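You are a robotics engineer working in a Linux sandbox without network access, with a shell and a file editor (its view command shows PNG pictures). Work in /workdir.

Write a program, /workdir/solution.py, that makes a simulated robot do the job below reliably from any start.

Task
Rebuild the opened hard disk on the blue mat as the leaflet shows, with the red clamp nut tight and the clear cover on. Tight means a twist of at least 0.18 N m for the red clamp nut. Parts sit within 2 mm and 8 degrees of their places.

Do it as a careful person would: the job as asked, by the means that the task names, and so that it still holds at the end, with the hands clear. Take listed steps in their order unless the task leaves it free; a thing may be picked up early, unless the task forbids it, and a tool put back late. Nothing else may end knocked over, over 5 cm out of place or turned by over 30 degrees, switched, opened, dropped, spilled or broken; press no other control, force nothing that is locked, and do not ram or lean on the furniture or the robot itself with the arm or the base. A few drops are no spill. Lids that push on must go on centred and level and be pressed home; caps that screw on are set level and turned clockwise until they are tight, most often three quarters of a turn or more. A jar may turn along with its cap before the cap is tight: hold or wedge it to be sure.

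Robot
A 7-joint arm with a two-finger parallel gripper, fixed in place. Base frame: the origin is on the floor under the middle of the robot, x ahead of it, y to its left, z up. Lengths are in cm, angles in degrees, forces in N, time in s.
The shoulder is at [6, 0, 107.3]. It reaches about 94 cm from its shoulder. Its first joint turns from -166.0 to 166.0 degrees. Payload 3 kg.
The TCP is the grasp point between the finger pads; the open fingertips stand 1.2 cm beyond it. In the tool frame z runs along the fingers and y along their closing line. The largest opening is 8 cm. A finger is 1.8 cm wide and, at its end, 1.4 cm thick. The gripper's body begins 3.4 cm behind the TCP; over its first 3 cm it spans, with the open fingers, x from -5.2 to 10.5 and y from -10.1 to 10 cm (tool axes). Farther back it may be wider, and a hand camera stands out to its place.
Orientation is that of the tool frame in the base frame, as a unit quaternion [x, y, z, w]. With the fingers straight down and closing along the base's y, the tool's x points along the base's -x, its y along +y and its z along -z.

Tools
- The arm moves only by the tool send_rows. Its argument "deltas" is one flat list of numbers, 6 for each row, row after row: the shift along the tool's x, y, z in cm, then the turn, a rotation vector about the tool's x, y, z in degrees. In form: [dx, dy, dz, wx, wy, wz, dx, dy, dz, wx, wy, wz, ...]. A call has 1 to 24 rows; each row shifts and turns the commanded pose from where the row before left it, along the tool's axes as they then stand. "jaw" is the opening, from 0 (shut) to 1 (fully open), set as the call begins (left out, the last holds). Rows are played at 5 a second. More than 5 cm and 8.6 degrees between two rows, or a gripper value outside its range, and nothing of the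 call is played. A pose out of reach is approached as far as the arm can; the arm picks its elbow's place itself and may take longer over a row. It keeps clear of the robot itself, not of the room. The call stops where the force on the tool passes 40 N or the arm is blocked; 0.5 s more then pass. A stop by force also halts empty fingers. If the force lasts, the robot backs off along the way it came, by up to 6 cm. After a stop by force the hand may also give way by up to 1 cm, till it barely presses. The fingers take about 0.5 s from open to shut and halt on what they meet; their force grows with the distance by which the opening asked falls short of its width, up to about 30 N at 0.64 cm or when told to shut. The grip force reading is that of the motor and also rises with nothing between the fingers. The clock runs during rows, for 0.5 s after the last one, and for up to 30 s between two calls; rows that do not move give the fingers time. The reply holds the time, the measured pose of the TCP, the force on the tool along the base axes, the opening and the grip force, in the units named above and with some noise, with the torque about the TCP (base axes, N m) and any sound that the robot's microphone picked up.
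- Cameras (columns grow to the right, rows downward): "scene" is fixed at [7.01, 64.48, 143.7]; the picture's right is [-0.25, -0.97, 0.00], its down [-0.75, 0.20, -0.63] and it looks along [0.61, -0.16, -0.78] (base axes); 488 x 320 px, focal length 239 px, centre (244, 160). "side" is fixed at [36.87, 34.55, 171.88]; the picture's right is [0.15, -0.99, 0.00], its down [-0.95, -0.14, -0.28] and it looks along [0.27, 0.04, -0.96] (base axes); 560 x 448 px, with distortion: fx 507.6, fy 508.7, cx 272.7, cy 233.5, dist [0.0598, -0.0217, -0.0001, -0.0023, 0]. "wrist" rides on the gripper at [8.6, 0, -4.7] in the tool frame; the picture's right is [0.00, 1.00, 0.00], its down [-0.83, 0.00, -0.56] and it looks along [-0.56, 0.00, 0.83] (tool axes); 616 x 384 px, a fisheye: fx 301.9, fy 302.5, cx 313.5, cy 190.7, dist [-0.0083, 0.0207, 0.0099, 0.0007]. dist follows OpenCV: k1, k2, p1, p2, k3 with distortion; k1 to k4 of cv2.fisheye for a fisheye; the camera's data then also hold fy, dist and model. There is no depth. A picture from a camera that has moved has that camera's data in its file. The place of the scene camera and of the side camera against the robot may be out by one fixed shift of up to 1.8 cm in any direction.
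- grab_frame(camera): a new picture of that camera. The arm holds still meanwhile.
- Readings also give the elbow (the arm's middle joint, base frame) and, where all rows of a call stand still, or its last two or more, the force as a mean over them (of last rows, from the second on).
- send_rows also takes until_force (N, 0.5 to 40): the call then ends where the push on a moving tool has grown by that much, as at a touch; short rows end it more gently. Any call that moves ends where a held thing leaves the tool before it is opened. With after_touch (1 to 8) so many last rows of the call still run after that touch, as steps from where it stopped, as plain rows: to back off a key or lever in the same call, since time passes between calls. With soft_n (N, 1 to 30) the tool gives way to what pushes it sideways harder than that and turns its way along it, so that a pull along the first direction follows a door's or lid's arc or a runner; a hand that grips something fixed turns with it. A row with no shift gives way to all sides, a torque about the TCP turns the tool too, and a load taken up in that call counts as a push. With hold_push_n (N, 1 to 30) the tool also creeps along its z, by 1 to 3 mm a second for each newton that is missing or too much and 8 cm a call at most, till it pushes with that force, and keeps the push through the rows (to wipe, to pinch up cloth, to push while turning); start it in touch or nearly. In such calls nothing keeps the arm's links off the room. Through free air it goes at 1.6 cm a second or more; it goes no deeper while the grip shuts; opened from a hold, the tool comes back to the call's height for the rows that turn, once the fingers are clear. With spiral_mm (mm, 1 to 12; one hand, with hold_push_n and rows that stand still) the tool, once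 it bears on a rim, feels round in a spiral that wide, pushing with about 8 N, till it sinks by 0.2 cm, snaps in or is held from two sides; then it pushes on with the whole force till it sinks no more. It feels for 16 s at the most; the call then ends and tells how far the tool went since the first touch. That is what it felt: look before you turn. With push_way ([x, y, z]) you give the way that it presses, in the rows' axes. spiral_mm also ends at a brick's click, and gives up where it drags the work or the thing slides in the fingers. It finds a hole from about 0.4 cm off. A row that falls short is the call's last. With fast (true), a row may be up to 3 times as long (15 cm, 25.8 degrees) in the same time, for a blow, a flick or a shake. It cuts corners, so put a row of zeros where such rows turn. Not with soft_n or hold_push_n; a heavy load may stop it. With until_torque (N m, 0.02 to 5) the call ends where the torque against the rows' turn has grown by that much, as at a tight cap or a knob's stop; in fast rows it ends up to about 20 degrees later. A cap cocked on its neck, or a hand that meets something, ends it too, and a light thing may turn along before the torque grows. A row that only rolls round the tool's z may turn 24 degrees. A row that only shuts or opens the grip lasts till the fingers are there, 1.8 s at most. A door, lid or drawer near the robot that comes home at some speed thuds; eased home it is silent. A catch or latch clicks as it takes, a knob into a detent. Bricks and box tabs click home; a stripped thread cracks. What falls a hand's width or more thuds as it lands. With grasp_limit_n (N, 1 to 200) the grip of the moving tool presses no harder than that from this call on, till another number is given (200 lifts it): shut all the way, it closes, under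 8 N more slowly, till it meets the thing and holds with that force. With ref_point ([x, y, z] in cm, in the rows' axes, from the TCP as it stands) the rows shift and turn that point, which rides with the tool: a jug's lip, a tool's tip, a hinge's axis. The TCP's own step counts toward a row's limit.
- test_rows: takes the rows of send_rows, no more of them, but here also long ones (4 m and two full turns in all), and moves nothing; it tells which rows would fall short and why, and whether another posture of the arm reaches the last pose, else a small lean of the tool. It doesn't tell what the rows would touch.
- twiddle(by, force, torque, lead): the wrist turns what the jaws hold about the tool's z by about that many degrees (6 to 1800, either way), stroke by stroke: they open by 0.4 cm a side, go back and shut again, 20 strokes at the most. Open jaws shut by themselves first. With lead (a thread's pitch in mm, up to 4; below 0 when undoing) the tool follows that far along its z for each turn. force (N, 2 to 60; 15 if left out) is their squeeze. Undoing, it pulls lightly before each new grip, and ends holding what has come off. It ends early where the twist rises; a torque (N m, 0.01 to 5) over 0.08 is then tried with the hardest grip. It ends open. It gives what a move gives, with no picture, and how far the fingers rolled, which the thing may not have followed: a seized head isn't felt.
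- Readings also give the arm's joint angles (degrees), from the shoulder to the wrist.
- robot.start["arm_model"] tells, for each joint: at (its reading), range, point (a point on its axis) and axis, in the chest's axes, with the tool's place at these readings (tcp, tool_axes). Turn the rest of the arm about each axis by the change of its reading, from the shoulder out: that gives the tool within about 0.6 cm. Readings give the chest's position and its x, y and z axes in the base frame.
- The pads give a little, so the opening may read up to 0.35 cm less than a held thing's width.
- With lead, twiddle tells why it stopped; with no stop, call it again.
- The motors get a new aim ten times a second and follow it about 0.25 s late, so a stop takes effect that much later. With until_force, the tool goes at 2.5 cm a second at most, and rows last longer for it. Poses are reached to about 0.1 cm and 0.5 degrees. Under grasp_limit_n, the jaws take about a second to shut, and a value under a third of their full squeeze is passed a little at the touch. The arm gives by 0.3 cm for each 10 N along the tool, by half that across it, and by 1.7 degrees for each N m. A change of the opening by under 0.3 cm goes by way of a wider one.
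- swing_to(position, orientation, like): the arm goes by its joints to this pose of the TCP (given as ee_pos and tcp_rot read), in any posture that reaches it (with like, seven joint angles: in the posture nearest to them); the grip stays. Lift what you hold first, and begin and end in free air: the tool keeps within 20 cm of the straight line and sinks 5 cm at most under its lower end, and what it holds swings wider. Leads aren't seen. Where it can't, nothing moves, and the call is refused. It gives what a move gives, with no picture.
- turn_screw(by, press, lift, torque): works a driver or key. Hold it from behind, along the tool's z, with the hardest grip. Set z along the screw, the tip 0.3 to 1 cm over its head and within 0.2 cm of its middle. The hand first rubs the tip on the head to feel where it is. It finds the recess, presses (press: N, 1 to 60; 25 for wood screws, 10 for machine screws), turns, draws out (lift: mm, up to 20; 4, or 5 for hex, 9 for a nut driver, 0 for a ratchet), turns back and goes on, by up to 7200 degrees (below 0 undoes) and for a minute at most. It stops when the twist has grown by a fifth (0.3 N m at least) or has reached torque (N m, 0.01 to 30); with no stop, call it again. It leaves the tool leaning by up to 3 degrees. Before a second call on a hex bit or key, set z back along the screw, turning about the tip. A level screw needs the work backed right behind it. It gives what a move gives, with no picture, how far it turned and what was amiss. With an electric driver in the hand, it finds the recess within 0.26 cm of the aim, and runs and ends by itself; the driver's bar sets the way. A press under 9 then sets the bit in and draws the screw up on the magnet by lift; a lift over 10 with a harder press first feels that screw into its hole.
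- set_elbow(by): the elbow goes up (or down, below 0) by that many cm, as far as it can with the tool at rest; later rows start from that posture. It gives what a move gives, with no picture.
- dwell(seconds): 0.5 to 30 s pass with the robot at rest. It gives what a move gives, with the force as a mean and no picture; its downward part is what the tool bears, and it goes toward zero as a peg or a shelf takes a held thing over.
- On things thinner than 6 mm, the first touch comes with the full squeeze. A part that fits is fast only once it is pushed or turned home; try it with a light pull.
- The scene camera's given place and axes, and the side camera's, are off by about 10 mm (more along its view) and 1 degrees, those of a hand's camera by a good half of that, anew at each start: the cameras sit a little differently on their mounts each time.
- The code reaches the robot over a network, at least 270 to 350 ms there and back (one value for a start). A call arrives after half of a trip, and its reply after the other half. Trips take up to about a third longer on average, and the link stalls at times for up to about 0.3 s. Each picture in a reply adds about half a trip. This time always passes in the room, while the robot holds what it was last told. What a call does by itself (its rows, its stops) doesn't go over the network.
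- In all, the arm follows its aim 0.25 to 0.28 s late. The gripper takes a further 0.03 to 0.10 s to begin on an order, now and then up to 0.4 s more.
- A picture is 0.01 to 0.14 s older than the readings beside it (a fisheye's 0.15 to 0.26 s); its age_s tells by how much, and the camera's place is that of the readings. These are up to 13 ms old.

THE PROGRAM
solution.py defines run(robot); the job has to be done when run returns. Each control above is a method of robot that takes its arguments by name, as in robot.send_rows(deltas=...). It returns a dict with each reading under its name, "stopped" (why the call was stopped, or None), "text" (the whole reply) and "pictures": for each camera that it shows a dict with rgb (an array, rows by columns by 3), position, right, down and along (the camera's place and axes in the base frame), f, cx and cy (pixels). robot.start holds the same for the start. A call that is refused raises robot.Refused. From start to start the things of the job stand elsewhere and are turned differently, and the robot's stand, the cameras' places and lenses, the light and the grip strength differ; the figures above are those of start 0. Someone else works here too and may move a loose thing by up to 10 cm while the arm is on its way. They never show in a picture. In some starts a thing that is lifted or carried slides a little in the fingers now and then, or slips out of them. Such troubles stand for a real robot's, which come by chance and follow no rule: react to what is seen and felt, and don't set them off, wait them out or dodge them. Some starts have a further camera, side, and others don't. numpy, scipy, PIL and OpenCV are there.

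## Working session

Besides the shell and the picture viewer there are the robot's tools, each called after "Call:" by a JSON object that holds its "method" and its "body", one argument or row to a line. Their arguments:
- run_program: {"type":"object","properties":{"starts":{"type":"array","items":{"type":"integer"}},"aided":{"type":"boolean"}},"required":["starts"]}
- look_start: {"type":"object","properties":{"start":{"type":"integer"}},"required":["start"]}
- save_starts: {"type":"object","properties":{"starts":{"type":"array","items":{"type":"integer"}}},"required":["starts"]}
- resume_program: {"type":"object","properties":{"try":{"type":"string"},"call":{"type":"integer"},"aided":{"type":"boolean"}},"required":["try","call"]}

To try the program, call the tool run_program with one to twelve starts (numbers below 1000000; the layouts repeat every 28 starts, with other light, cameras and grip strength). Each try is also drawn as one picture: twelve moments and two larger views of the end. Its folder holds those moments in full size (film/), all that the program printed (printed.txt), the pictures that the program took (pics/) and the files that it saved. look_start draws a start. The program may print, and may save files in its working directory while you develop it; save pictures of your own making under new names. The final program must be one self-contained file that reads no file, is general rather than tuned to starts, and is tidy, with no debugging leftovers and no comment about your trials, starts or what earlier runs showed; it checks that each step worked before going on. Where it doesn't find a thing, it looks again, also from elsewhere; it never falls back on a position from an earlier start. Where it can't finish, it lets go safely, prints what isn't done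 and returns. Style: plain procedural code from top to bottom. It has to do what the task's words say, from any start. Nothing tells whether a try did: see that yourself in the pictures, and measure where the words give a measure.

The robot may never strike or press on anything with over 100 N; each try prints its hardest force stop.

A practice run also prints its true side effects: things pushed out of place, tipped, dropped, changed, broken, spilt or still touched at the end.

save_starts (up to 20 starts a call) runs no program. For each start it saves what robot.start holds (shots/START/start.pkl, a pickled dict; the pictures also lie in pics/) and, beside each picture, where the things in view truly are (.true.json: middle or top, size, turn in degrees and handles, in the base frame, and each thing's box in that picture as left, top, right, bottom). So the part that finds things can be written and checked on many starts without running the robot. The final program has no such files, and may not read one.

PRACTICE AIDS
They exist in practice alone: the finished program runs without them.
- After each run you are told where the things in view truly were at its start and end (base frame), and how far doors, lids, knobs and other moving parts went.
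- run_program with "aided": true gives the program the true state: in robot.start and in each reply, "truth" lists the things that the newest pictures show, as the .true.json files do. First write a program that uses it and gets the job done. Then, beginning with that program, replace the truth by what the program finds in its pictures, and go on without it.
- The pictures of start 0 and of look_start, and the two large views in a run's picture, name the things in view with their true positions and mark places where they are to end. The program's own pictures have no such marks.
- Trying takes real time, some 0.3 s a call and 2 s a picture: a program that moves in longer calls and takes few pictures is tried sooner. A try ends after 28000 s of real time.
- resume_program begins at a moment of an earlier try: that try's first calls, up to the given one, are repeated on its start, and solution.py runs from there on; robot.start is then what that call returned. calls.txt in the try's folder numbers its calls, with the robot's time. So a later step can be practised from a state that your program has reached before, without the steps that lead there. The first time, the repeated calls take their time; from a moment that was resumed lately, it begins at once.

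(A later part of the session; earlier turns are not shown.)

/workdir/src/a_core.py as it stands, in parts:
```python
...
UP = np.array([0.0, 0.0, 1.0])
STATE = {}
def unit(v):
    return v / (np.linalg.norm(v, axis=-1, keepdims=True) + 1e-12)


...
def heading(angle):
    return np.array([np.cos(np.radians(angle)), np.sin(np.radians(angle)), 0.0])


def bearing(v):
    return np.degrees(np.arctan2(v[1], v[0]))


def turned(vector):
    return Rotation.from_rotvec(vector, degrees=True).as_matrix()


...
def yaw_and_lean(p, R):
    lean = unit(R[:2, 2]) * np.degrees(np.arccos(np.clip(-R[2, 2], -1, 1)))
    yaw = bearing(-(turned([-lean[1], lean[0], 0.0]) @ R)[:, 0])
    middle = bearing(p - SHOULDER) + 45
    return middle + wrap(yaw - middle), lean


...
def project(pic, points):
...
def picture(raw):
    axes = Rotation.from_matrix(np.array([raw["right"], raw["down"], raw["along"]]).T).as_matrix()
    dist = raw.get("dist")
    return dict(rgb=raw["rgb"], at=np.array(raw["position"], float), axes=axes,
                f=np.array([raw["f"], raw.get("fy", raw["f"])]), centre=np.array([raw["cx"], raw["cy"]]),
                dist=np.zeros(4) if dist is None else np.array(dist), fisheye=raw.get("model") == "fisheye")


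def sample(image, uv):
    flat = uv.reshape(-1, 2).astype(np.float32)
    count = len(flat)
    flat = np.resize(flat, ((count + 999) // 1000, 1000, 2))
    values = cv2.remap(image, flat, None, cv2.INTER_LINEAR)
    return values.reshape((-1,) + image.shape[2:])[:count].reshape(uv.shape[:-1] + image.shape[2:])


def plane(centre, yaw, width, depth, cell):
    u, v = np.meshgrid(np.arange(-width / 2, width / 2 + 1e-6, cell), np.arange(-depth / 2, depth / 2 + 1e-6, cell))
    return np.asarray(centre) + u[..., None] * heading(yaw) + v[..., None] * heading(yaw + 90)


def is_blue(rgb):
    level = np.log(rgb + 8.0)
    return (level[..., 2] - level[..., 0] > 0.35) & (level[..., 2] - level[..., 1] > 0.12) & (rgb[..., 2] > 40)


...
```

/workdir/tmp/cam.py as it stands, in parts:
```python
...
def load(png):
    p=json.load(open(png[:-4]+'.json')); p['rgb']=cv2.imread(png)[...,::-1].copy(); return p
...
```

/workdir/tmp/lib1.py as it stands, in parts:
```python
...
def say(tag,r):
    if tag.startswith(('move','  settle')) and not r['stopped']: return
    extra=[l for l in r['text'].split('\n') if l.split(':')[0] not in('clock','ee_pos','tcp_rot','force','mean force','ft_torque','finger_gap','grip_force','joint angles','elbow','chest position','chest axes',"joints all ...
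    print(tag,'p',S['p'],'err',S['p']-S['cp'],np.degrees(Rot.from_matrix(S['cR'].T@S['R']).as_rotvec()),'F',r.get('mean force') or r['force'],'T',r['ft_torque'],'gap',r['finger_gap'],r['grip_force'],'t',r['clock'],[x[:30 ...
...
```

View /workdir/tmp/a.png

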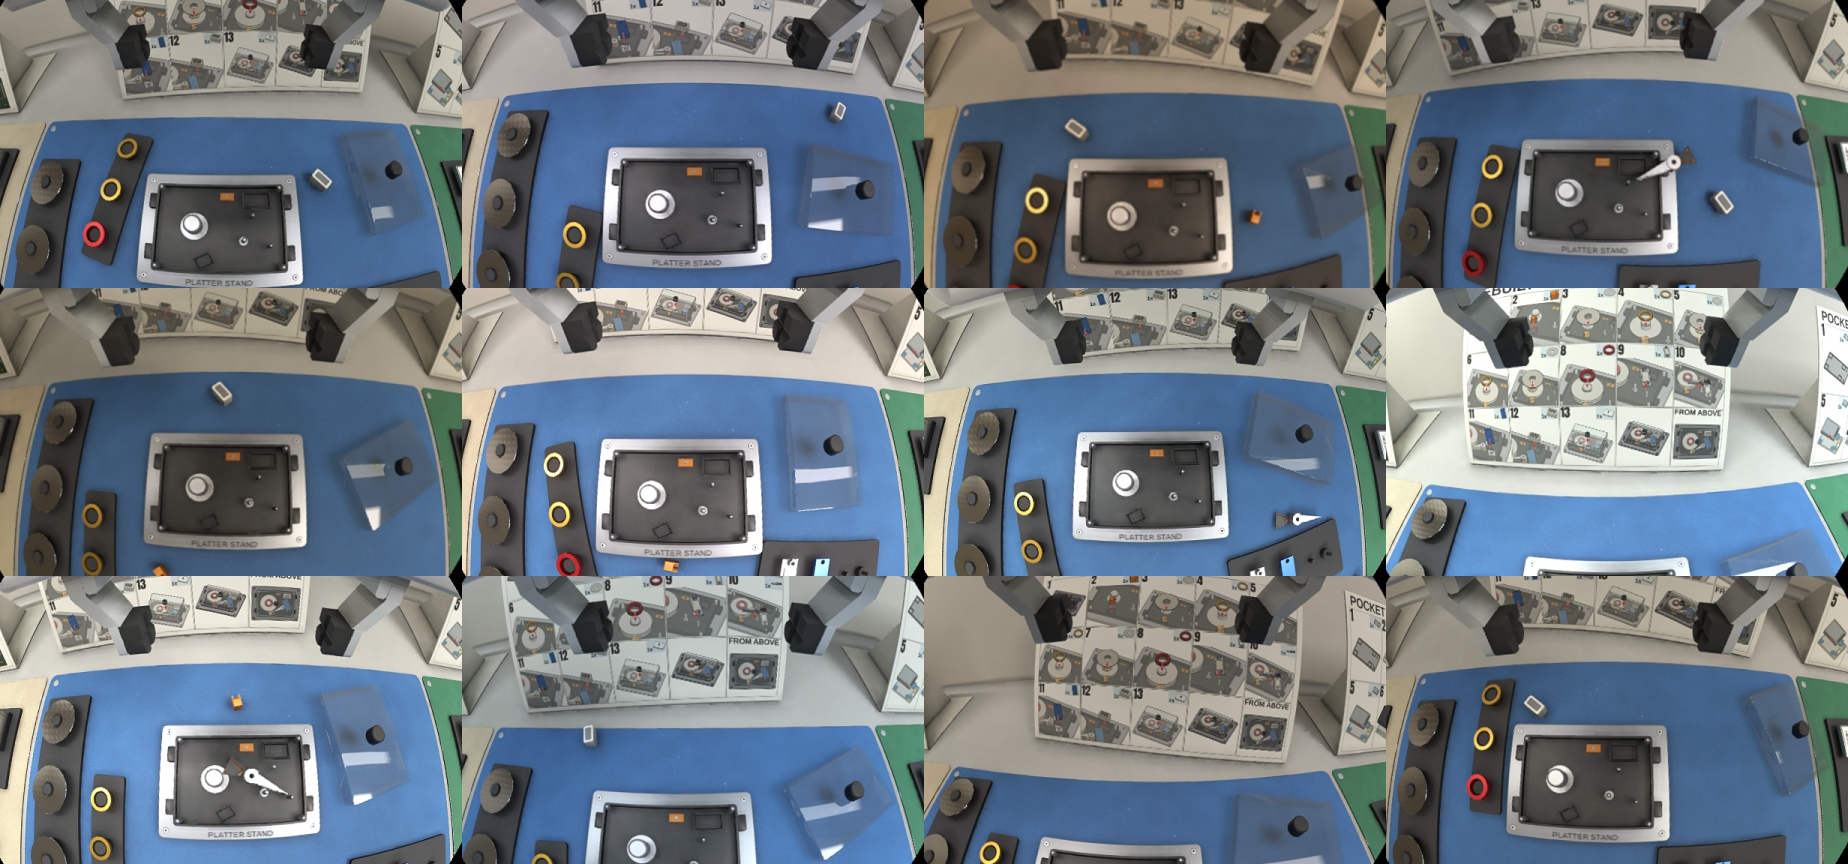

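```bash
cd /workdir; cat > tmp/q.py <<'E'
exec(open('src/a_core.py').read())
import pickle
np.set_printoptions(precision=2,suppress=True,linewidth=200)
def f(d):
    R=Rotation.from_quat(d['tcp_rot']).as_matrix(); p=picture(d['pictures']['wrist'])
    return f"{R.T@(p['at']-d['ee_pos'])} {(R.T@p['axes'])[:,2]} tcp-model {np.array(d['arm_model']['tcp'])-d['arm_model']['point'][6]} {p['f']}"
for s in range(0,28,2): print(s,f(pickle.load(open(f'shots/{s}/start.pkl','rb'))))
for s in range(28,40): print(s,f(pickle.load(open(f'runs/009_start{s}/survey.pkl','rb'))['start']))
E
python3 tmp/q.py; cat runs/009_start34/pics/000_wrist.json
```

```text
0 [ 8.61  0.1  -4.65] [-0.56 -0.    0.83] tcp-model [  0.   0. -10.] [301.9 302.5]
2 [ 8.65  0.02 -4.64] [-0.56  0.    0.83] tcp-model [  0.   0. -10.] [301.9 302.5]
4 [ 8.63  0.03 -4.68] [-0.56 -0.    0.83] tcp-model [  0.   0. -10.] [301.9 302.5]
6 [ 8.55  0.03 -4.67] [-0.56  0.    0.83] tcp-model [  0.   0. -10.] [301.9 302.5]
8 [ 8.6   0.08 -4.68] [-0.56  0.    0.83] tcp-model [ -0.01   0.   -10.  ] [301.9 302.5]
10 [ 8.61 -0.06 -4.65] [-0.56  0.    0.83] tcp-model [  0.   0. -10.] [301.9 302.5]
12 [ 8.57  0.09 -4.65] [-0.56 -0.    0.83] tcp-model [  0.   0. -10.] [301.9 302.5]
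14 [ 8.68  0.01 -4.63] [-0.56 -0.    0.83] tcp-model [  0.   0. -10.] [301.9 302.5]
16 [ 8.49  0.08 -4.54] [-0.56 -0.    0.83] tcp-model [  0.   0. -10.] [301.9 302.5]
18 [ 8.49 -0.05 -4.65] [-0.56 -0.    0.83] tcp-model [  0.    -0.01 -10.  ] [301.9 302.5]
20 [ 8.53  0.06 -4.66] [-0.56 -0.    0.83] tcp-model [  0.   0. -10.] [301.9 302.5]
22 [ 8.62 -0.06 -4.69] [-0.56 -0.    0.83] tcp-model [  0.   0. -10.] [301.9 302.5]
24 [ 8.56 -0.09 -4.67] [-0.56  0.    0.83] tcp-model [  0.   0. -10.] [301.9 302.5]
26 [ 8.62  0.04 -4.65] [-0.56 -0.    0.83] tcp-model [  0.   0. -10.] [301.9 302.5]
28 [ 8.5  -0.02 -4.64] [-0.56 -0.    0.83] tcp-model [  0.   0. -10.] [301.9 302.5]
29 [ 8.62 -0.02 -4.67] [-0.56 -0.    0.83] tcp-model [  0.   0. -10.] [301.9 302.5]
30 [ 8.63  0.03 -4.65] [-0.56  0.    0.83] tcp-model [  0.   0. -10.] [301.9 302.5]
31 [ 8.61  0.07 -4.64] [-0.56  0.    0.83] tcp-model [  0.   0. -10.] [301.9 302.5]
32 [ 8.65  0.01 -4.67] [-0.56  0.    0.83] tcp-model [  0.    -0.01 -10.  ] [301.9 302.5]
33 [ 8.62 -0.07 -4.6 ] [-0.56 -0.    0.83] tcp-model [  0.   0. -10.] [301.9 302.5]
34 [ 8.35 -0.04 -4.31] [-0.56 -0.    0.83] tcp-model [  0.01   0.   -10.  ] [301.9 302.5]
35 [ 8.68 -0.01 -4.63] [-0.56  0.    0.83] tcp-model [  0.   0. -10.] [301.9 302.5]
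36 [ 8.52  0.01 -4.65] [-0.56  0.    0.83] tcp-model [  0.   0. -10.] [301.9 302.5]
37 [ 8.64 -0.07 -4.63] [-0.56  0.    0.83] tcp-model [  0.   0. -10.] [301.9 302.5]
38 [ 8.58  0.13 -4.63] [-0.56  0.    0.83] tcp-model [  0.     0.01 -10.  ] [301.9 302.5]
39 [ 8.53  0.08 -4.63] [-0.56 -0.    0.83] tcp-model [  0.   0. -10.] [301.9 302.5]
{"position": [39.23, -1.33, 110.69], "right": [-0.0006, 1.0, -0.0005], "down": [0.8263, 0.0007, 0.5633], "along": [0.5633, -0.0001, -0.8263], "f": 301.9, "cx": 313.5, "cy": 190.7, "fy": 302.5, "dist": [-0.0083, 0.0207, 0.0099, 0.0007], "model": "fisheye", "age_s": 0.213}
```

```bash
cd /workdir; python3 - <<'E'
import pickle,numpy as np,cv2
L=lambda n,d:pickle.load(open(f'runs/{d}/{n}.pkl','rb'))['pictures']['wrist']['rgb'][::-1,::-1]
a=[L(n,'007_start0') for n in('ramp_a','ramp_c','p1_c','s1_c','nut_c')]+[L(n,'008_start0') for n in('silver_c','head_c','blue_c','filt_c','cover_c')]+[L('d2','006_start0'),L('head_f','008_start0')]
cv2.imwrite('tmp/a.png',np.vstack([np.hstack(a[i:i+3]) for i in (0,3,6,9)])[...,::-1])
E
```

```text
(no output)
```

View /workdir/tmp/a.png

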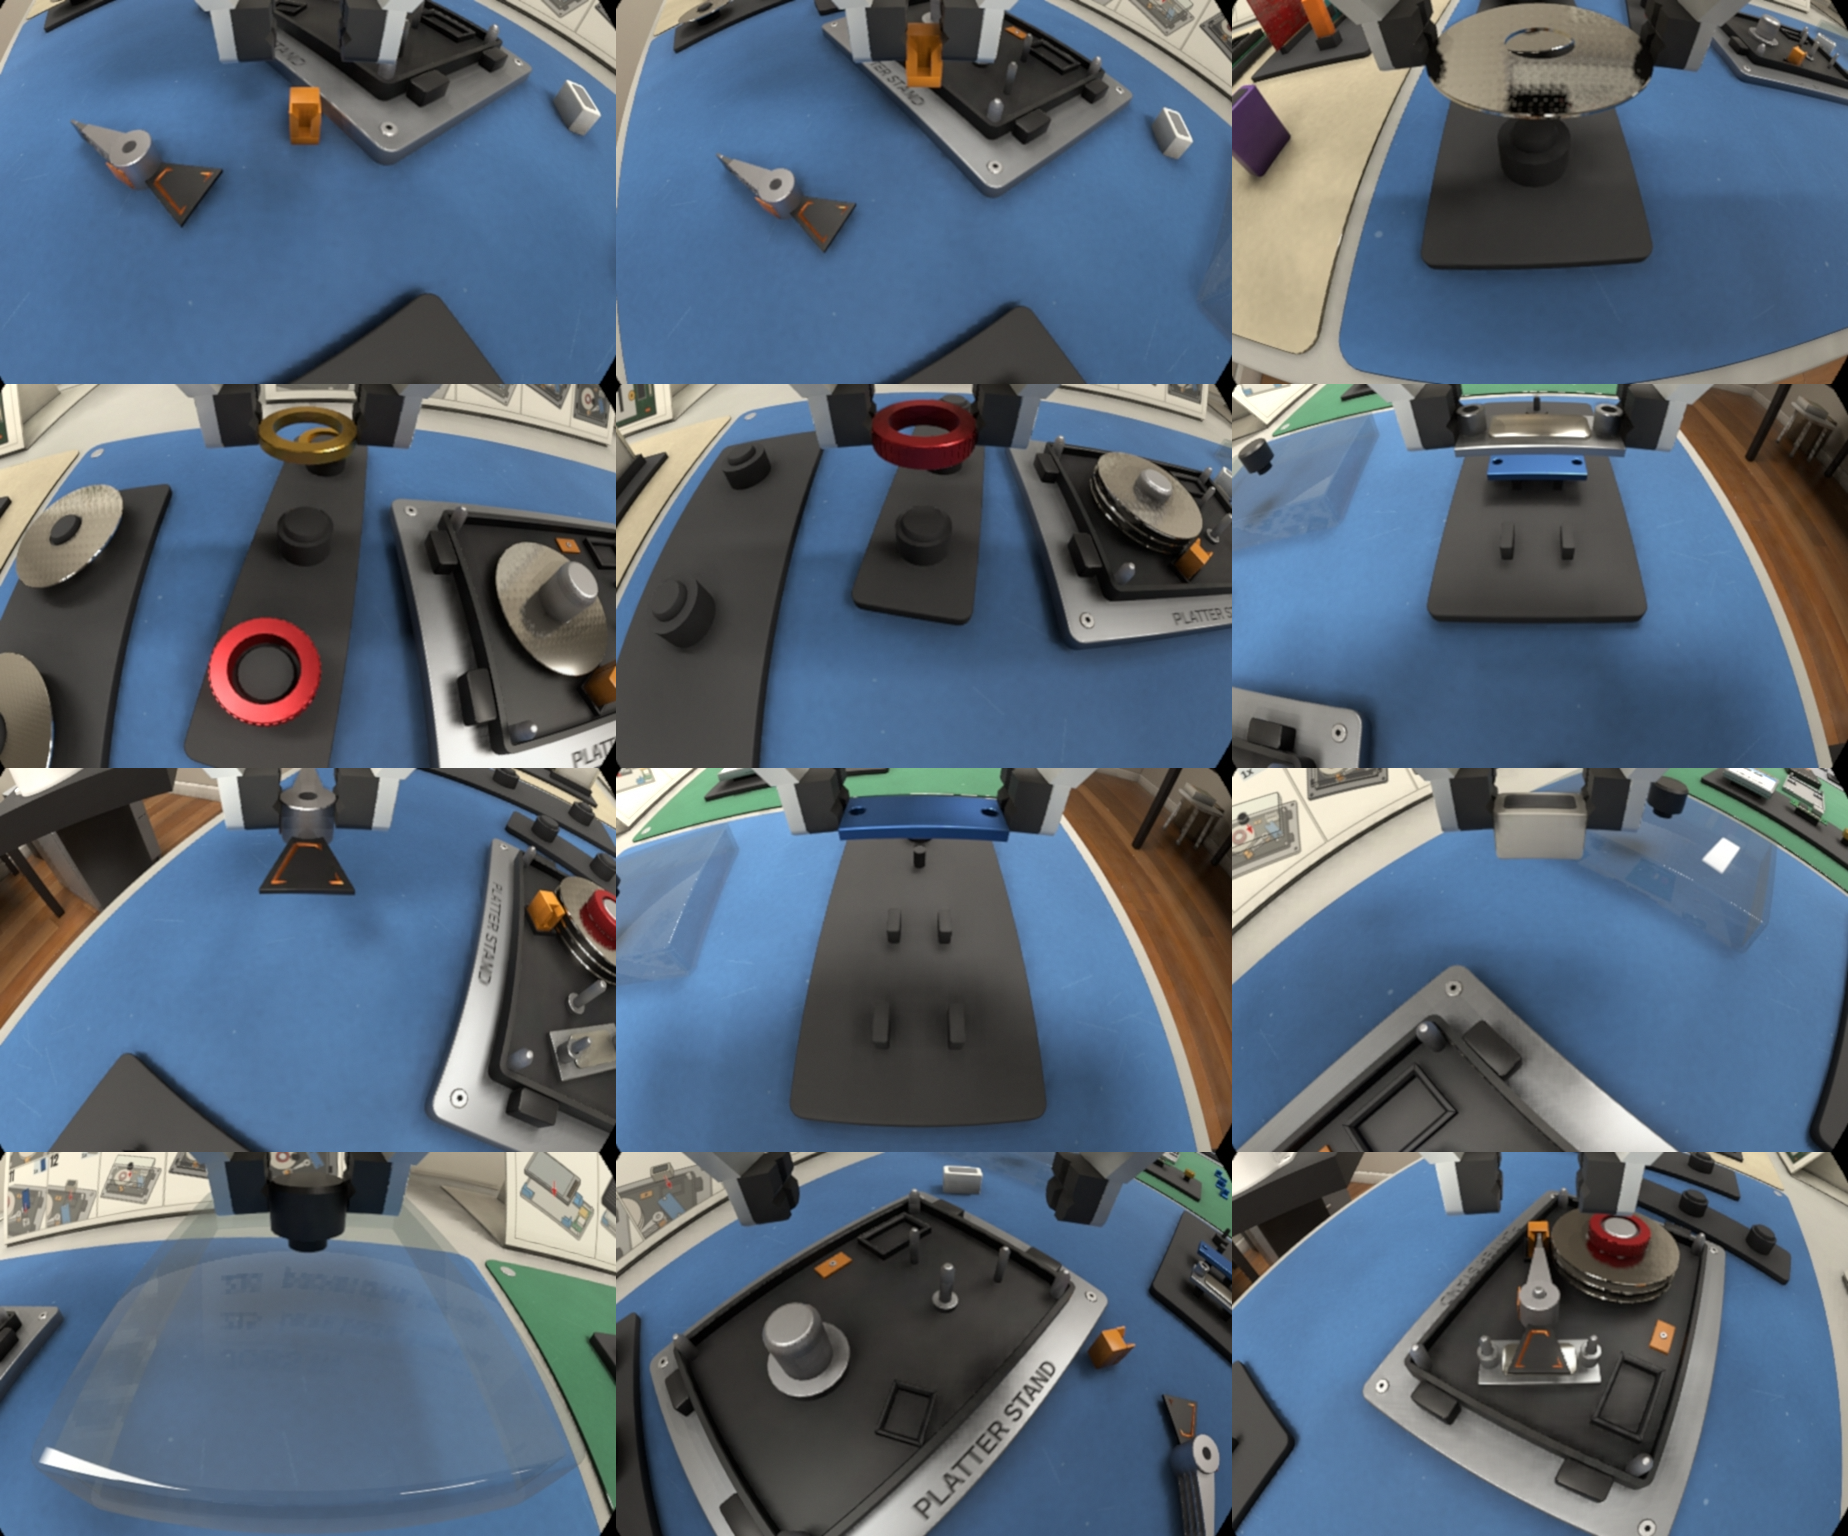

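```bash
cd /workdir; cat > src/b_see.py <<'E'


BLUE, DARK, PALE, GREY, GOLD, ORANGE, RED = range(7)
BRIGHTER, DARKER, WARMER, COLDER, ANY = (0.6, 0.6, 0.6), (-0.6, -0.6, -0.6), (1, 0, -1), (-1, 0, 1), (0, 0, 0)


def above(value, limit, width):
    return np.clip((value - limit) / width + 0.5, 0, 1)


def colour_maps(rgb):
    r, g, b = np.moveaxis(np.log(rgb + 10), -1, 0)
    neutral = above(0.3, np.abs(r - b - 0.05), 0.2) * above(0.25, np.abs(r - g), 0.15)
    light = (r + g) / 2
    return np.dstack([above(b - r, 0.35, 0.2) * above(b - g, 0.15, 0.1),
                      above(0.45, np.abs(r - b), 0.2) * above(4.55, light, 0.3),
                      neutral * above(light, 4.85, 0.5),
                      neutral,
                      above(g - b, 0.45, 0.3) * above(0.33, np.abs(r - g), 0.1),
                      above(g - b, 0.45, 0.3) * above(r - g, 0.3, 0.1),
                      above(0.25, g - b, 0.2) * above(r - g, 0.5, 0.3)])


def mounted(view, error):
    return dict(view, at=view["at"] + view["axes"] @ error[:3], axes=view["axes"] @ turned(error[3:]))


def develop(raw, p, R, gap):
    view = mounted(picture(raw), STATE["camera error"])
    rgb = raw["rgb"].astype(np.float32)
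    blue = is_blue(rgb)
    if blue.sum() > 4000:
        STATE["gain"] = np.float32([70, 102, 145]) / np.median(rgb[blue], 0)
    view["rgb"] = rgb * STATE["gain"]
    view["clear"] = np.zeros(blue.shape, np.float32)
    view["clear"][4:-4, 4:-4] = rgb.max(2)[4:-4, 4:-4] > 0
    for side in (1, -1):
        corners = np.array([(x, side * (gap / 2 + y), z) for x in (-1.0, 1.0) for y, z in
                            ((0, 1.3), (1.6, 1.3), (2.4, -1), (2.4, -4), (0, -4))])
        cv2.fillConvexPoly(view["clear"], cv2.convexHull(project(view, p + corners @ R.T).astype(np.int32)), 0)
    view["colours"] = colour_maps(cv2.GaussianBlur(view["rgb"], (0, 0), 0.6))
    return view


def circle(radius, x=0.0, y=0.0):
    count = 24 if radius < 2 else 48
    return np.array([(x, y) + radius * heading(a)[:2] for a in np.arange(count) * 360 / count])


def rectangle(length, width, x=0.0, y=0.0):
    return np.array([(1, -1), (1, 1), (-1, 1), (-1, -1)]) * (length / 2, width / 2) + (x, y)


def border(corners, spacing, closed=True):
    for a, b in list(zip(corners, np.roll(corners, -1, 0)))[:len(corners) - (not closed)]:
        count = max(1, int(np.linalg.norm(b - a) / spacing))
        along = np.r_[unit(b - a), 0]
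        for t in (np.arange(count) + 0.5) / count:
            yield np.r_[a + (0.05 + 0.9 * t) * (b - a), 0], along, np.cross(along, UP)


def face(corners, z, outside, spacing=0.25, facing=1, closed=True):
    return [(p + z * UP, along, facing * UP, 0 * UP, out, outside) for p, along, out in border(corners, spacing, closed)]


def solid(corners, foot, top, outside, spacing=0.25):
    edges = [(p + z * UP, along, cap, out, cap + out, outside)
             for z, cap in ((top, UP), (foot, -UP)) for p, along, out in border(corners, spacing)]
    sides = [out for _, _, out in border(corners, np.inf)]
    for i, corner in enumerate(corners):
        for z in np.arange(foot + 0.2, top - 0.15, spacing):
            edges.append((np.r_[corner, z], UP, sides[i], sides[i - 1], sides[i] + sides[i - 1], outside))
    return edges


def patch(corners, z, colour, spacing=0.5, facing=1):
    return [np.r_[p + z * UP, facing, colour] for p, _, _ in border(corners, spacing)]


def visible_edges(edges, p, R, view):
    to_camera = unit((view["at"] - p) @ R - edges[:, 0])
    first, second = (edges[:, 2] * to_camera).sum(1), (edges[:, 3] * to_camera).sum(1)
    edges = edges[(first > 0) != (second > 0)]
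    return edges[sample(view["clear"], project(view, p + edges[:, 0] @ R.T)) > 0.9]


def edge_hits(edges, p, R, view, reach):
    points = p + edges[:, 0] @ R.T
    uv = project(view, points)
    across = unit(project(view, points + 0.01 * edges[:, 1] @ R.T) - uv)[:, ::-1] * (1, -1)
    across *= np.sign(((project(view, points + 0.01 * edges[:, 4] @ R.T) - uv) * across).sum(1))[:, None]
    steps = np.arange(-round(2 * reach) - 2, round(2 * reach) + 3) / 2
    profile = sample(view["rgb"], uv[:, None] + steps[:, None] * across[:, None], cv2.INTER_CUBIC)
    change = profile[:, 2:] - profile[:, :-2]
    strength = np.where(edges[:, 5].any(1)[:, None], (change * edges[:, 5, None]).sum(2), np.linalg.norm(change, axis=2))
    left, middle, right = strength[:, :-2], strength[:, 1:-1], strength[:, 2:]
    steps = steps[2:-2]
    merit = np.sqrt(np.maximum(middle, 0)) * (middle >= left) * (middle >= right) * np.exp(-0.7 * (steps / reach) ** 2)
    best = np.arange(len(uv)), merit.argmax(1)
    offset = steps[best[1]] + 0.25 * (left - right)[best] / np.minimum((left - 2 * middle + right)[best], -1e-6)
    weight = np.where(merit[best] > 0, np.clip((middle[best] - 2) / 10, 0, 1), 0)
    return uv + np.clip(offset, -reach, reach)[:, None] * across, across, weight, np.abs(offset)


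def fit(model, p, R, views, slack, reaches=(4, 2.5, 1.5, 1.5)):
    slack = np.array(slack, float)
    x = np.zeros(len(slack))

    def placed(x):
        change = x * slack
        return p + change[:3], turned(change[3:6]) @ R, [mounted(v, change[6:]) for v in views] if len(x) > 6 else views

    def misfit(x, hits, scale):
        p1, R1, seen = placed(x)
        error = np.concatenate([w * ((project(view, p1 + points @ R1.T) - uv) * across).sum(1)
                                for view, (points, uv, across, w, _) in zip(seen, hits)])
        return np.r_[np.sign(error) * scale * np.sqrt(np.log1p((error / scale) ** 2)), x]

    for reach in reaches:
        p1, R1, seen = placed(x)
        shown = [visible_edges(model["edges"], p1, R1, view) for view in seen]
        hits = [(edges[:, 0], *edge_hits(edges, p1, R1, view, reach)) for edges, view in zip(shown, seen)]
        x = least_squares(misfit, x, args=(hits, reach / 3), method="lm", xtol=1e-4, ftol=1e-4).x
    support = np.concatenate([w * (offset < 0.8) for _, _, _, w, offset in hits])
    p1, R1, seen = placed(x)
    return dict(p=p1, R=R1, change=x * slack, support=support.sum() / (len(support) + 3),
                colour=colour_match(model, p1, R1, seen))


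def colour_match(model, p, R, views):
    zones = model["zones"]
    total, count = 0.0, 1e-6
    for view in views:
        uv = project(view, p + zones[:, :3] @ R.T)
        shown = sample(view["clear"], uv) * (zones[:, 3] * ((view["at"] - p) @ R[:, 2]) > 0)
        total += shown @ sample(view["colours"], uv)[np.arange(len(zones)), zones[:, 4].astype(int)]
        count += shown.sum()
    return total / count


def evidence(views, centre, yaw, width, depth, heights, cell):
    grid = plane(centre, yaw, width, depth, cell)
    volume = np.zeros((len(heights),) + grid.shape[:2] + (9,), np.float32)
    for layer, z in zip(volume, heights):
        grid[..., 2] = z
        total = np.full(grid.shape[:2], 1e-9, np.float32)
        for view in views:
            uv = project(view, grid)
            ray = view["at"] - grid
            weight = np.float32(sample(view["clear"], uv) * (ray[..., 2] / (ray * ray).sum(2)) ** 2)
            if weight.any():
                level = cv2.GaussianBlur(np.log(sample(view["rgb"], uv) + 20), (0, 0), 0.8)
                gx, gy = cv2.Sobel(level, -1, 1, 0, scale=0.125), cv2.Sobel(level, -1, 0, 1, scale=0.125)
                xx, xy, yy = (gx * gx).sum(2), (gx * gy).sum(2), (gy * gy).sum(2)
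                layer[..., :7] += sample(view["colours"], uv) * weight[..., None]
                layer[..., 7:] += np.dstack([yy - xx, -2 * xy]) * (weight / (xx + yy + 0.004))[..., None]
                total += weight
        layer /= total[..., None]
    lines = [volume[..., 7] * heading(a)[0] + volume[..., 8] * heading(a)[1] for a in range(0, 360, 45)]
    channels = np.concatenate([np.moveaxis(volume[..., :7], -1, 0), lines]).astype(np.float32)
    return dict(channels=channels, grid=grid, yaw=yaw, heights=heights, cell=cell)


def search(model, space, turns, levels, count):
    channels, heights, cell = space["channels"], space["heights"], space["cell"]
    margin = int(model["radius"] / cell) + 2
    rise = heights[1] - heights[0]
    first, last = np.searchsorted(heights, levels)
    padded = np.pad(channels, ((0, 0), (0, 0), (margin, margin), (margin, margin)))
    rows, columns = channels.shape[2:]
    best, which = np.full((last - first, rows, columns), -1, np.float32), np.zeros((last - first, rows, columns), int)
    for index, R in enumerate(turns):
        local = turned(-space["yaw"] * UP) @ R
        edges = model["edges"][model["edges"][:, 2] @ R[2] > 0.7]
        edges = edges[np.abs(edges[:, 1] @ R[2]) < 0.7]
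        zones = model["zones"][model["zones"][:, 3] * R[2, 2] > 0]
        kinds = 7 + np.round(bearing((edges[:, 1] @ local.T).T) / 22.5) % 8
        score = np.zeros_like(best)
        for points, kinds in ((edges[:, 0], kinds), (zones[:, :3], zones[:, 4])):
            cells = np.c_[np.round(points @ local.T / (cell, cell, rise)) + (margin, margin, first), kinds].astype(int)
            cells = cells[np.linspace(0, len(cells) - 1, min(len(cells), 70)).astype(int)]
            part = np.zeros_like(best)
            for x, y, z, kind in cells:
                low, high = max(-z, 0), min(last - first, len(heights) - z)
                part[low:high] += padded[kind, z + low:z + high, y:y + rows, x:x + columns] if high > low else 0
            score += part / max(len(cells), 1) / 2
        which[score > best] = index
        best = np.maximum(best, score)
    found = []
    for _ in range(count):
        z, y, x = np.unravel_index(best.argmax(), best.shape)
        p = np.r_[space["grid"][y, x, :2], heights[first + z]]
        found.append(dict(p=p, R=turns[which[z, y, x]], score=float(best[z, y, x])))
        best[:, np.linalg.norm(space["grid"][..., :2] - p[:2], axis=2) < 1.2] = -1
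    return found


def shape(edges, zones, **facts):
    edges = np.array(edges, float)
    zones = np.array(zones, float)
    radius = max(np.linalg.norm(edges[:, 0], axis=1).max(), np.linalg.norm(zones[:, :3], axis=1).max())
    return dict(edges=edges, zones=zones, radius=radius, **facts)
E
python3 - <<'E'
import re
s=open('/workdir/src/a_core.py').read()
s=s.replace('''def sample(image, uv):
    flat = uv.reshape(-1, 2).astype(np.float32)
    count = len(flat)
    flat = np.resize(flat, ((count + 999) // 1000, 1000, 2))
    values = cv2.remap(image, flat, None, cv2.INTER_LINEAR)
    return values.reshape((-1,) + image.shape[2:])[:count].reshape(uv.shape[:-1] + image.shape[2:])
''','''def sample(image, uv, method=cv2.INTER_LINEAR):
    if not uv.size:
        return np.zeros(uv.shape[:-1] + image.shape[2:], image.dtype)
    values = cv2.remap(image, uv.reshape(len(uv), -1, 2).astype(np.float32), None, method)
    return values.reshape(uv.shape[:-1] + image.shape[2:])
''')
open('/workdir/src/a_core.py','w').write(s)
E
cat > src/c_models.py <<'E'


DRIVE = shape(
    solid(rectangle(18.57, 13.35), 0.0, 0.69, COLDER, 0.6)[:100:1] * 0
    + [e for e in solid(rectangle(18.57, 13.35), 0.0, 0.69, COLDER, 0.6) if e[2][2] > 0]
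    + solid(rectangle(14.7, 10.2), 0.72, 1.6, BRIGHTER, 0.6)
    + face(rectangle(1.58, 0.89, 0.8, 3.81), 1.15, COLDER)
    + face(circle(1.55, -2.81, 0.2), 1.45, DARKER),
    patch(rectangle(17.4, 11.9), 0.69, GREY, 2.5) + patch(rectangle(11, 6), 1.1, DARK, 2)
    + patch(rectangle(1, 0.4, 0.8, 3.81), 1.15, ORANGE, 0.3) + patch(rectangle(0.8, 0.8, -2.81, 0.2), 3.35, PALE, 0.3))
E
cat > tmp/env.py <<'E'
import pickle,glob,time,sys,os
for f in ('a_core','b_see','c_models'): exec(open(f'/workdir/src/{f}.py').read())
np.set_printoptions(precision=2,suppress=True,linewidth=200)
STATE.update({'camera error':np.zeros(6),'gain':np.ones(3,np.float32)})
def dev(r):
    l=r['last']; R=Rotation.from_quat(l['tcp_rot']).as_matrix(); raw=r['pictures']['wrist']
    v=develop(raw,np.array(l['ee_pos'])+STATE.get('bias',np.array([0,0,-0.1])),R,l['finger_gap']); v['truth']=r.get('truth'); v['last']=l
    return v
def save(n,im): cv2.imwrite(n,np.clip(im,0,255).astype(np.uint8)[...,::-1])
def overlay(view,model,p,R,size=160,zoom=3,at=None,reach=1.5):
    c=project(view,(p if at is None else at)[None])[0]; M=np.float32([[-zoom,0,zoom*(size/2+c[0])],[0,-zoom,zoom*(size/2+c[1])]])
    im=cv2.warpAffine(255*(np.clip(view['rgb'],0,255)/255)**0.8,M,(size*zoom,size*zoom),flags=cv2.INTER_CUBIC)
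    if model is None: return im
    e=visible_edges(model['edges'],p,R,view)
    if len(e):
        h,a,w,o=edge_hits(e,p,R,view,reach)
        for uv,ww,oo in zip(project(view,p+e[:,0]@R.T),w,o):
            x,y=M@np.r_[uv,1]; cv2.circle(im,(int(round(x)),int(round(y))),1,(0,255,0) if ww>0.3 and oo<0.8 else (255,0,255),-1)
    return im
def tile(ims,n):
    ims=list(ims)+[ims[0]*0]*(-len(ims)%n)
    return np.vstack([np.hstack(ims[i:i+n]) for i in range(0,len(ims),n)])
E
cat > tmp/t1.py <<'E'
exec(open('/workdir/tmp/env.py').read())
for s in range(28,40):
    d=pickle.load(open(f'runs/009_start{s}/survey.pkl','rb')); V=[dev(r) for r in d['views']]; c,yaw=d['mat']
    t=time.time()
    sp=evidence(V,c,yaw,50,36,75.2+np.arange(-3,6.1,0.6),0.3); t1=time.time()
    f=search(DRIVE,sp,[turned(a*UP) for a in np.arange(0,360,3)],(72,78.5),3); t2=time.time()
    g=fit(DRIVE,f[0]['p'],f[0]['R'],V,[2,2,2,.1,.1,5,1,1,2,1,1,1],(10,7,5,3,2,1.5)); t3=time.time()
    print(s,f[0]['p'],round(bearing(f[0]['R'][:,0])),[round(x['score'],2) for x in f],g['p'],round(bearing(g['R'][:,0]),1),g['change'][6:],round(g['support'],2),round(g['colour'],2),np.diff([t,t1,t2,t3]))
E
python3 tmp/t1.py
```

```text
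28 [61.7  45.44 74.6 ] -45 [0.81, 0.64, 0.61] [61.3  44.67 75.16] -45.0 [-0.22 -0.62 -0.86 -0.28  0.08 -0.18] 0.89 0.87 [1.34 2.37 0.38]
29 [57.85 40.57 75.8 ] -45 [0.82, 0.65, 0.61] [58.1  41.11 75.25] -45.1 [ 0.    0.18  0.88  0.07  0.11 -0.24] 0.85 0.86 [1.08 2.41 0.36]
30 [57.21 33.91 75.8 ] -45 [0.83, 0.61, 0.59] [58.3 34.8 75.2] -44.8 [ 0.06  0.74  0.99 -0.64 -0.48 -0.51] 0.64 0.85 [0.94 2.41 0.43]
31 [54.02 45.93 75.2 ] -45 [0.82, 0.61, 0.6] [53.83 45.58 75.14] -45.0 [ 0.06 -0.43  0.13  0.03 -0.5   0.33] 0.81 0.86 [1.05 2.49 0.41]
32 [57.56 41.08 75.2 ] -45 [0.83, 0.62, 0.61] [57.58 41.64 75.23] -44.9 [-0.12  0.26  0.25 -0.16  0.66  0.59] 0.84 0.87 [0.88 2.37 0.39]
33 [61.16 37.58 75.8 ] -45 [0.81, 0.61, 0.6] [61.23 37.78 75.17] -45.0 [-0.07 -0.2   0.65  0.02  0.06 -0.  ] 0.87 0.84 [0.93 2.3  0.38]
34 [58.4  34.46 73.4 ] -45 [0.82, 0.62, 0.61] [58.43 34.22 74.81] -45.0 [ 0.    0.08 -1.23 -0.2  -0.21  0.27] 0.89 0.87 [0.86 2.42 0.36]
35 [31.8  69.75 75.2 ] 0 [0.77, 0.61, 0.59] [31.81 70.28 75.17] 0.1 [-0.07  0.46  0.32 -0.05 -0.02  0.57] 0.88 0.87 [0.91 2.32 0.33]
36 [50.91 40.75 74.6 ] -45 [0.82, 0.62, 0.58] [50.95 40.93 74.76] -45.0 [ 0.01 -0.07  0.15 -0.29  0.02  0.03] 0.87 0.85 [1.12 2.29 0.38]
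37 [41.99 59.49 75.2 ] 0 [0.8, 0.6, 0.57] [42.55 60.12 75.12] 0.1 [-0.64  0.44  0.63  0.08  0.42  0.09] 0.87 0.81 [0.91 2.38 0.31]
38 [80.35 -6.6  75.2 ] -90 [0.83, 0.66, 0.63] [80.24 -6.53 75.28] -89.9 [-0.02 -0.2   0.09 -0.23  0.11 -0.33] 0.89 0.89 [1.03 2.32 0.36]
39 [57.34 41.27 75.2 ] -45 [0.82, 0.61, 0.59] [57.73 41.54 75.38] -45.0 [-0.02  0.47  0.24 -0.08 -0.23  0.4 ] 0.85 0.86 [0.81 1.96 0.23]
```

```bash
cd /workdir; cat > tmp/t2.py <<'E'
exec(open('/workdir/tmp/env.py').read())
L=lambda n,d='006_start0':dev(pickle.load(open(f'runs/{d}/{n}.pkl','rb')))
V=[L(f'd{k}') for k in range(18)]
for k,v in enumerate(V): print(k,v['last']['ee_pos'],np.hstack(yaw_and_lean(np.array(v['last']['ee_pos']),Rotation.from_quat(v['last']['tcp_rot']).as_matrix())).round(0))
for ks in (range(18),range(0,18,2),range(1,18,2),range(0,18,3),range(1,18,3),range(2,18,3)):
    W=[V[k] for k in ks]
    g=fit(DRIVE,np.array([61.13,44.98,75.2]),turned(-45*UP),[mounted(v,np.array([0.1,-.2,1.3,.4,0,0])) for v in W],[2,2,2,.3,.3,5,1,1,2,1,1,1],(10,7,5,3,2,1.5))
    print(g['p'],Rotation.from_matrix(g['R']).as_rotvec(degrees=True),g['change'][6:]+[0.1,-.2,1.3,.4,0,0],g['support'])
e=g['change'][6:]+[0.1,-.2,1.3,.4,0,0]
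save('tmp/a.png',tile([overlay(mounted(V[k],e),DRIVE,g['p'],g['R'],450,2) for k in (2,5)],2))
E
python3 tmp/t2.py
```

```text
0 [62.04, 42.97, 82.03] [-45.   0.  -0.]
1 [62.04, 43.05, 86.91] [-45. -16.  16.]
2 [61.96, 42.95, 82.05] [-0.  0. -0.]
3 [62.03, 42.98, 87.09] [  0. -22.   0.]
4 [61.92, 43.05, 81.91] [45. -0. -0.]
5 [62.07, 42.87, 86.96] [ 45. -15. -15.]
6 [61.94, 43.07, 82.1] [90. -0.  0.]
7 [62.01, 43.01, 86.96] [ 90.  -0. -22.]
8 [61.98, 43.13, 82.08] [135.   0.   0.]
9 [62.03, 42.88, 86.92] [135.  15. -15.]
10 [62.0, 42.96, 82.06] [180.   0.  -0.]
11 [61.97, 43.0, 86.93] [180.  22.  -0.]
12 [62.05, 43.03, 81.99] [225.   0.   0.]
13 [62.02, 43.06, 86.94] [225.  15.  16.]
14 [62.05, 42.96, 87.93] [45. 18. 18.]
15 [61.95, 43.01, 87.93] [ 45.  14. -14.]
16 [62.08, 42.99, 88.03] [ 45. -14.  14.]
17 [61.82, 42.91, 87.99] [ 45. -22. -15.]
[61.14 44.97 75.19] [ -0.05  -0.   -44.86] [ 0.17 -0.28  1.6   0.56  0.11 -0.06] 0.7910047156447432
[61.14 44.97 75.18] [ -0.03  -0.04 -44.89] [ 0.16 -0.31  1.59  0.47  0.14 -0.04] 0.7417991381623859
[61.15 44.97 75.22] [ -0.04   0.07 -44.88] [ 0.18 -0.28  1.6   0.53  0.09 -0.03] 0.8631116973620099
[61.13 44.96 75.22] [ -0.09  -0.02 -44.74] [ 0.14 -0.29  1.57  0.51  0.2  -0.19] 0.8041610968498769
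[61.15 44.97 75.19] [ -0.04   0.05 -44.86] [ 0.13 -0.29  1.58  0.54  0.22 -0.06] 0.7995070215240726
[61.13 44.97 75.17] [ -0.06  -0.11 -44.85] [ 0.22 -0.25  1.61  0.67 -0.04 -0.13] 0.8199359590453579
```

View /workdir/tmp/a.png

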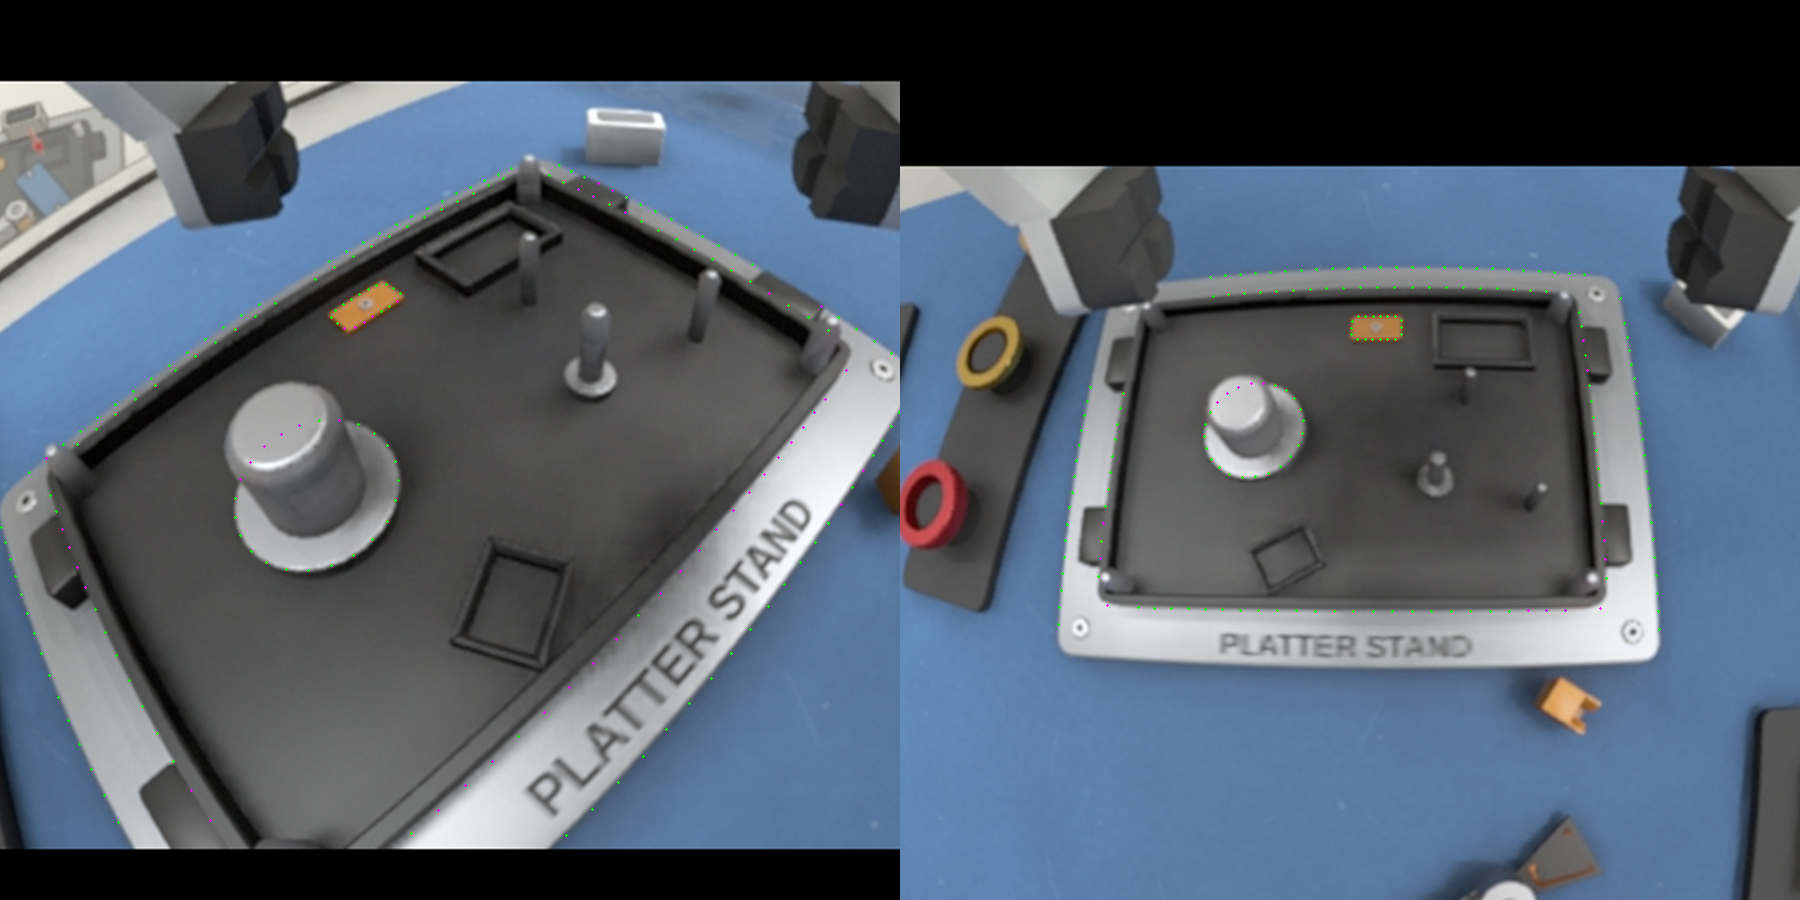

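```bash
cd /workdir; cat > tmp/t3.py <<'E'
exec(open('/workdir/tmp/env.py').read())
out=[]
for s in range(28,40):
    d=pickle.load(open(f'runs/009_start{s}/survey.pkl','rb')); V=[dev(r) for r in d['views']]; c,yaw=d['mat']
    sp=evidence(V,c,yaw,40,30,75.2+np.arange(-3,6.1,0.6),0.3)
    f=search(DRIVE,sp,[turned((yaw+a)*UP) for a in (-3,0,3)],(72,78.5),1)
    g=fit(DRIVE,f[0]['p'],f[0]['R'],V,[2,2,2,.1,.1,5,1,1,2,1,1,1],(10,7,5,3,2,1.5))
    V=[mounted(v,g['change'][6:]) for v in V]
    G=plane(g['p'],bearing(g['R'][:,0]),90,70,0.2); A=0;W=1e-12
    for v in V:
        uv=project(v,G); ray=v['at']-G; w=sample(v['clear'],uv)*(ray[...,2]/np.linalg.norm(ray,axis=2))**12
        A=A+sample(v['rgb'],uv)*w[...,None]; W=W+w
    im=(A/W[...,None])[::-1].copy()
    for k in range(0,351,25): im[k,::6]=(255,255,0)
    cv2.putText(im,str(s),(5,20),0,0.6,(255,0,0),2); out.append(im)
save('tmp/a.png',tile(out,4))
E
python3 tmp/t3.py
```

```text
(no output)
```

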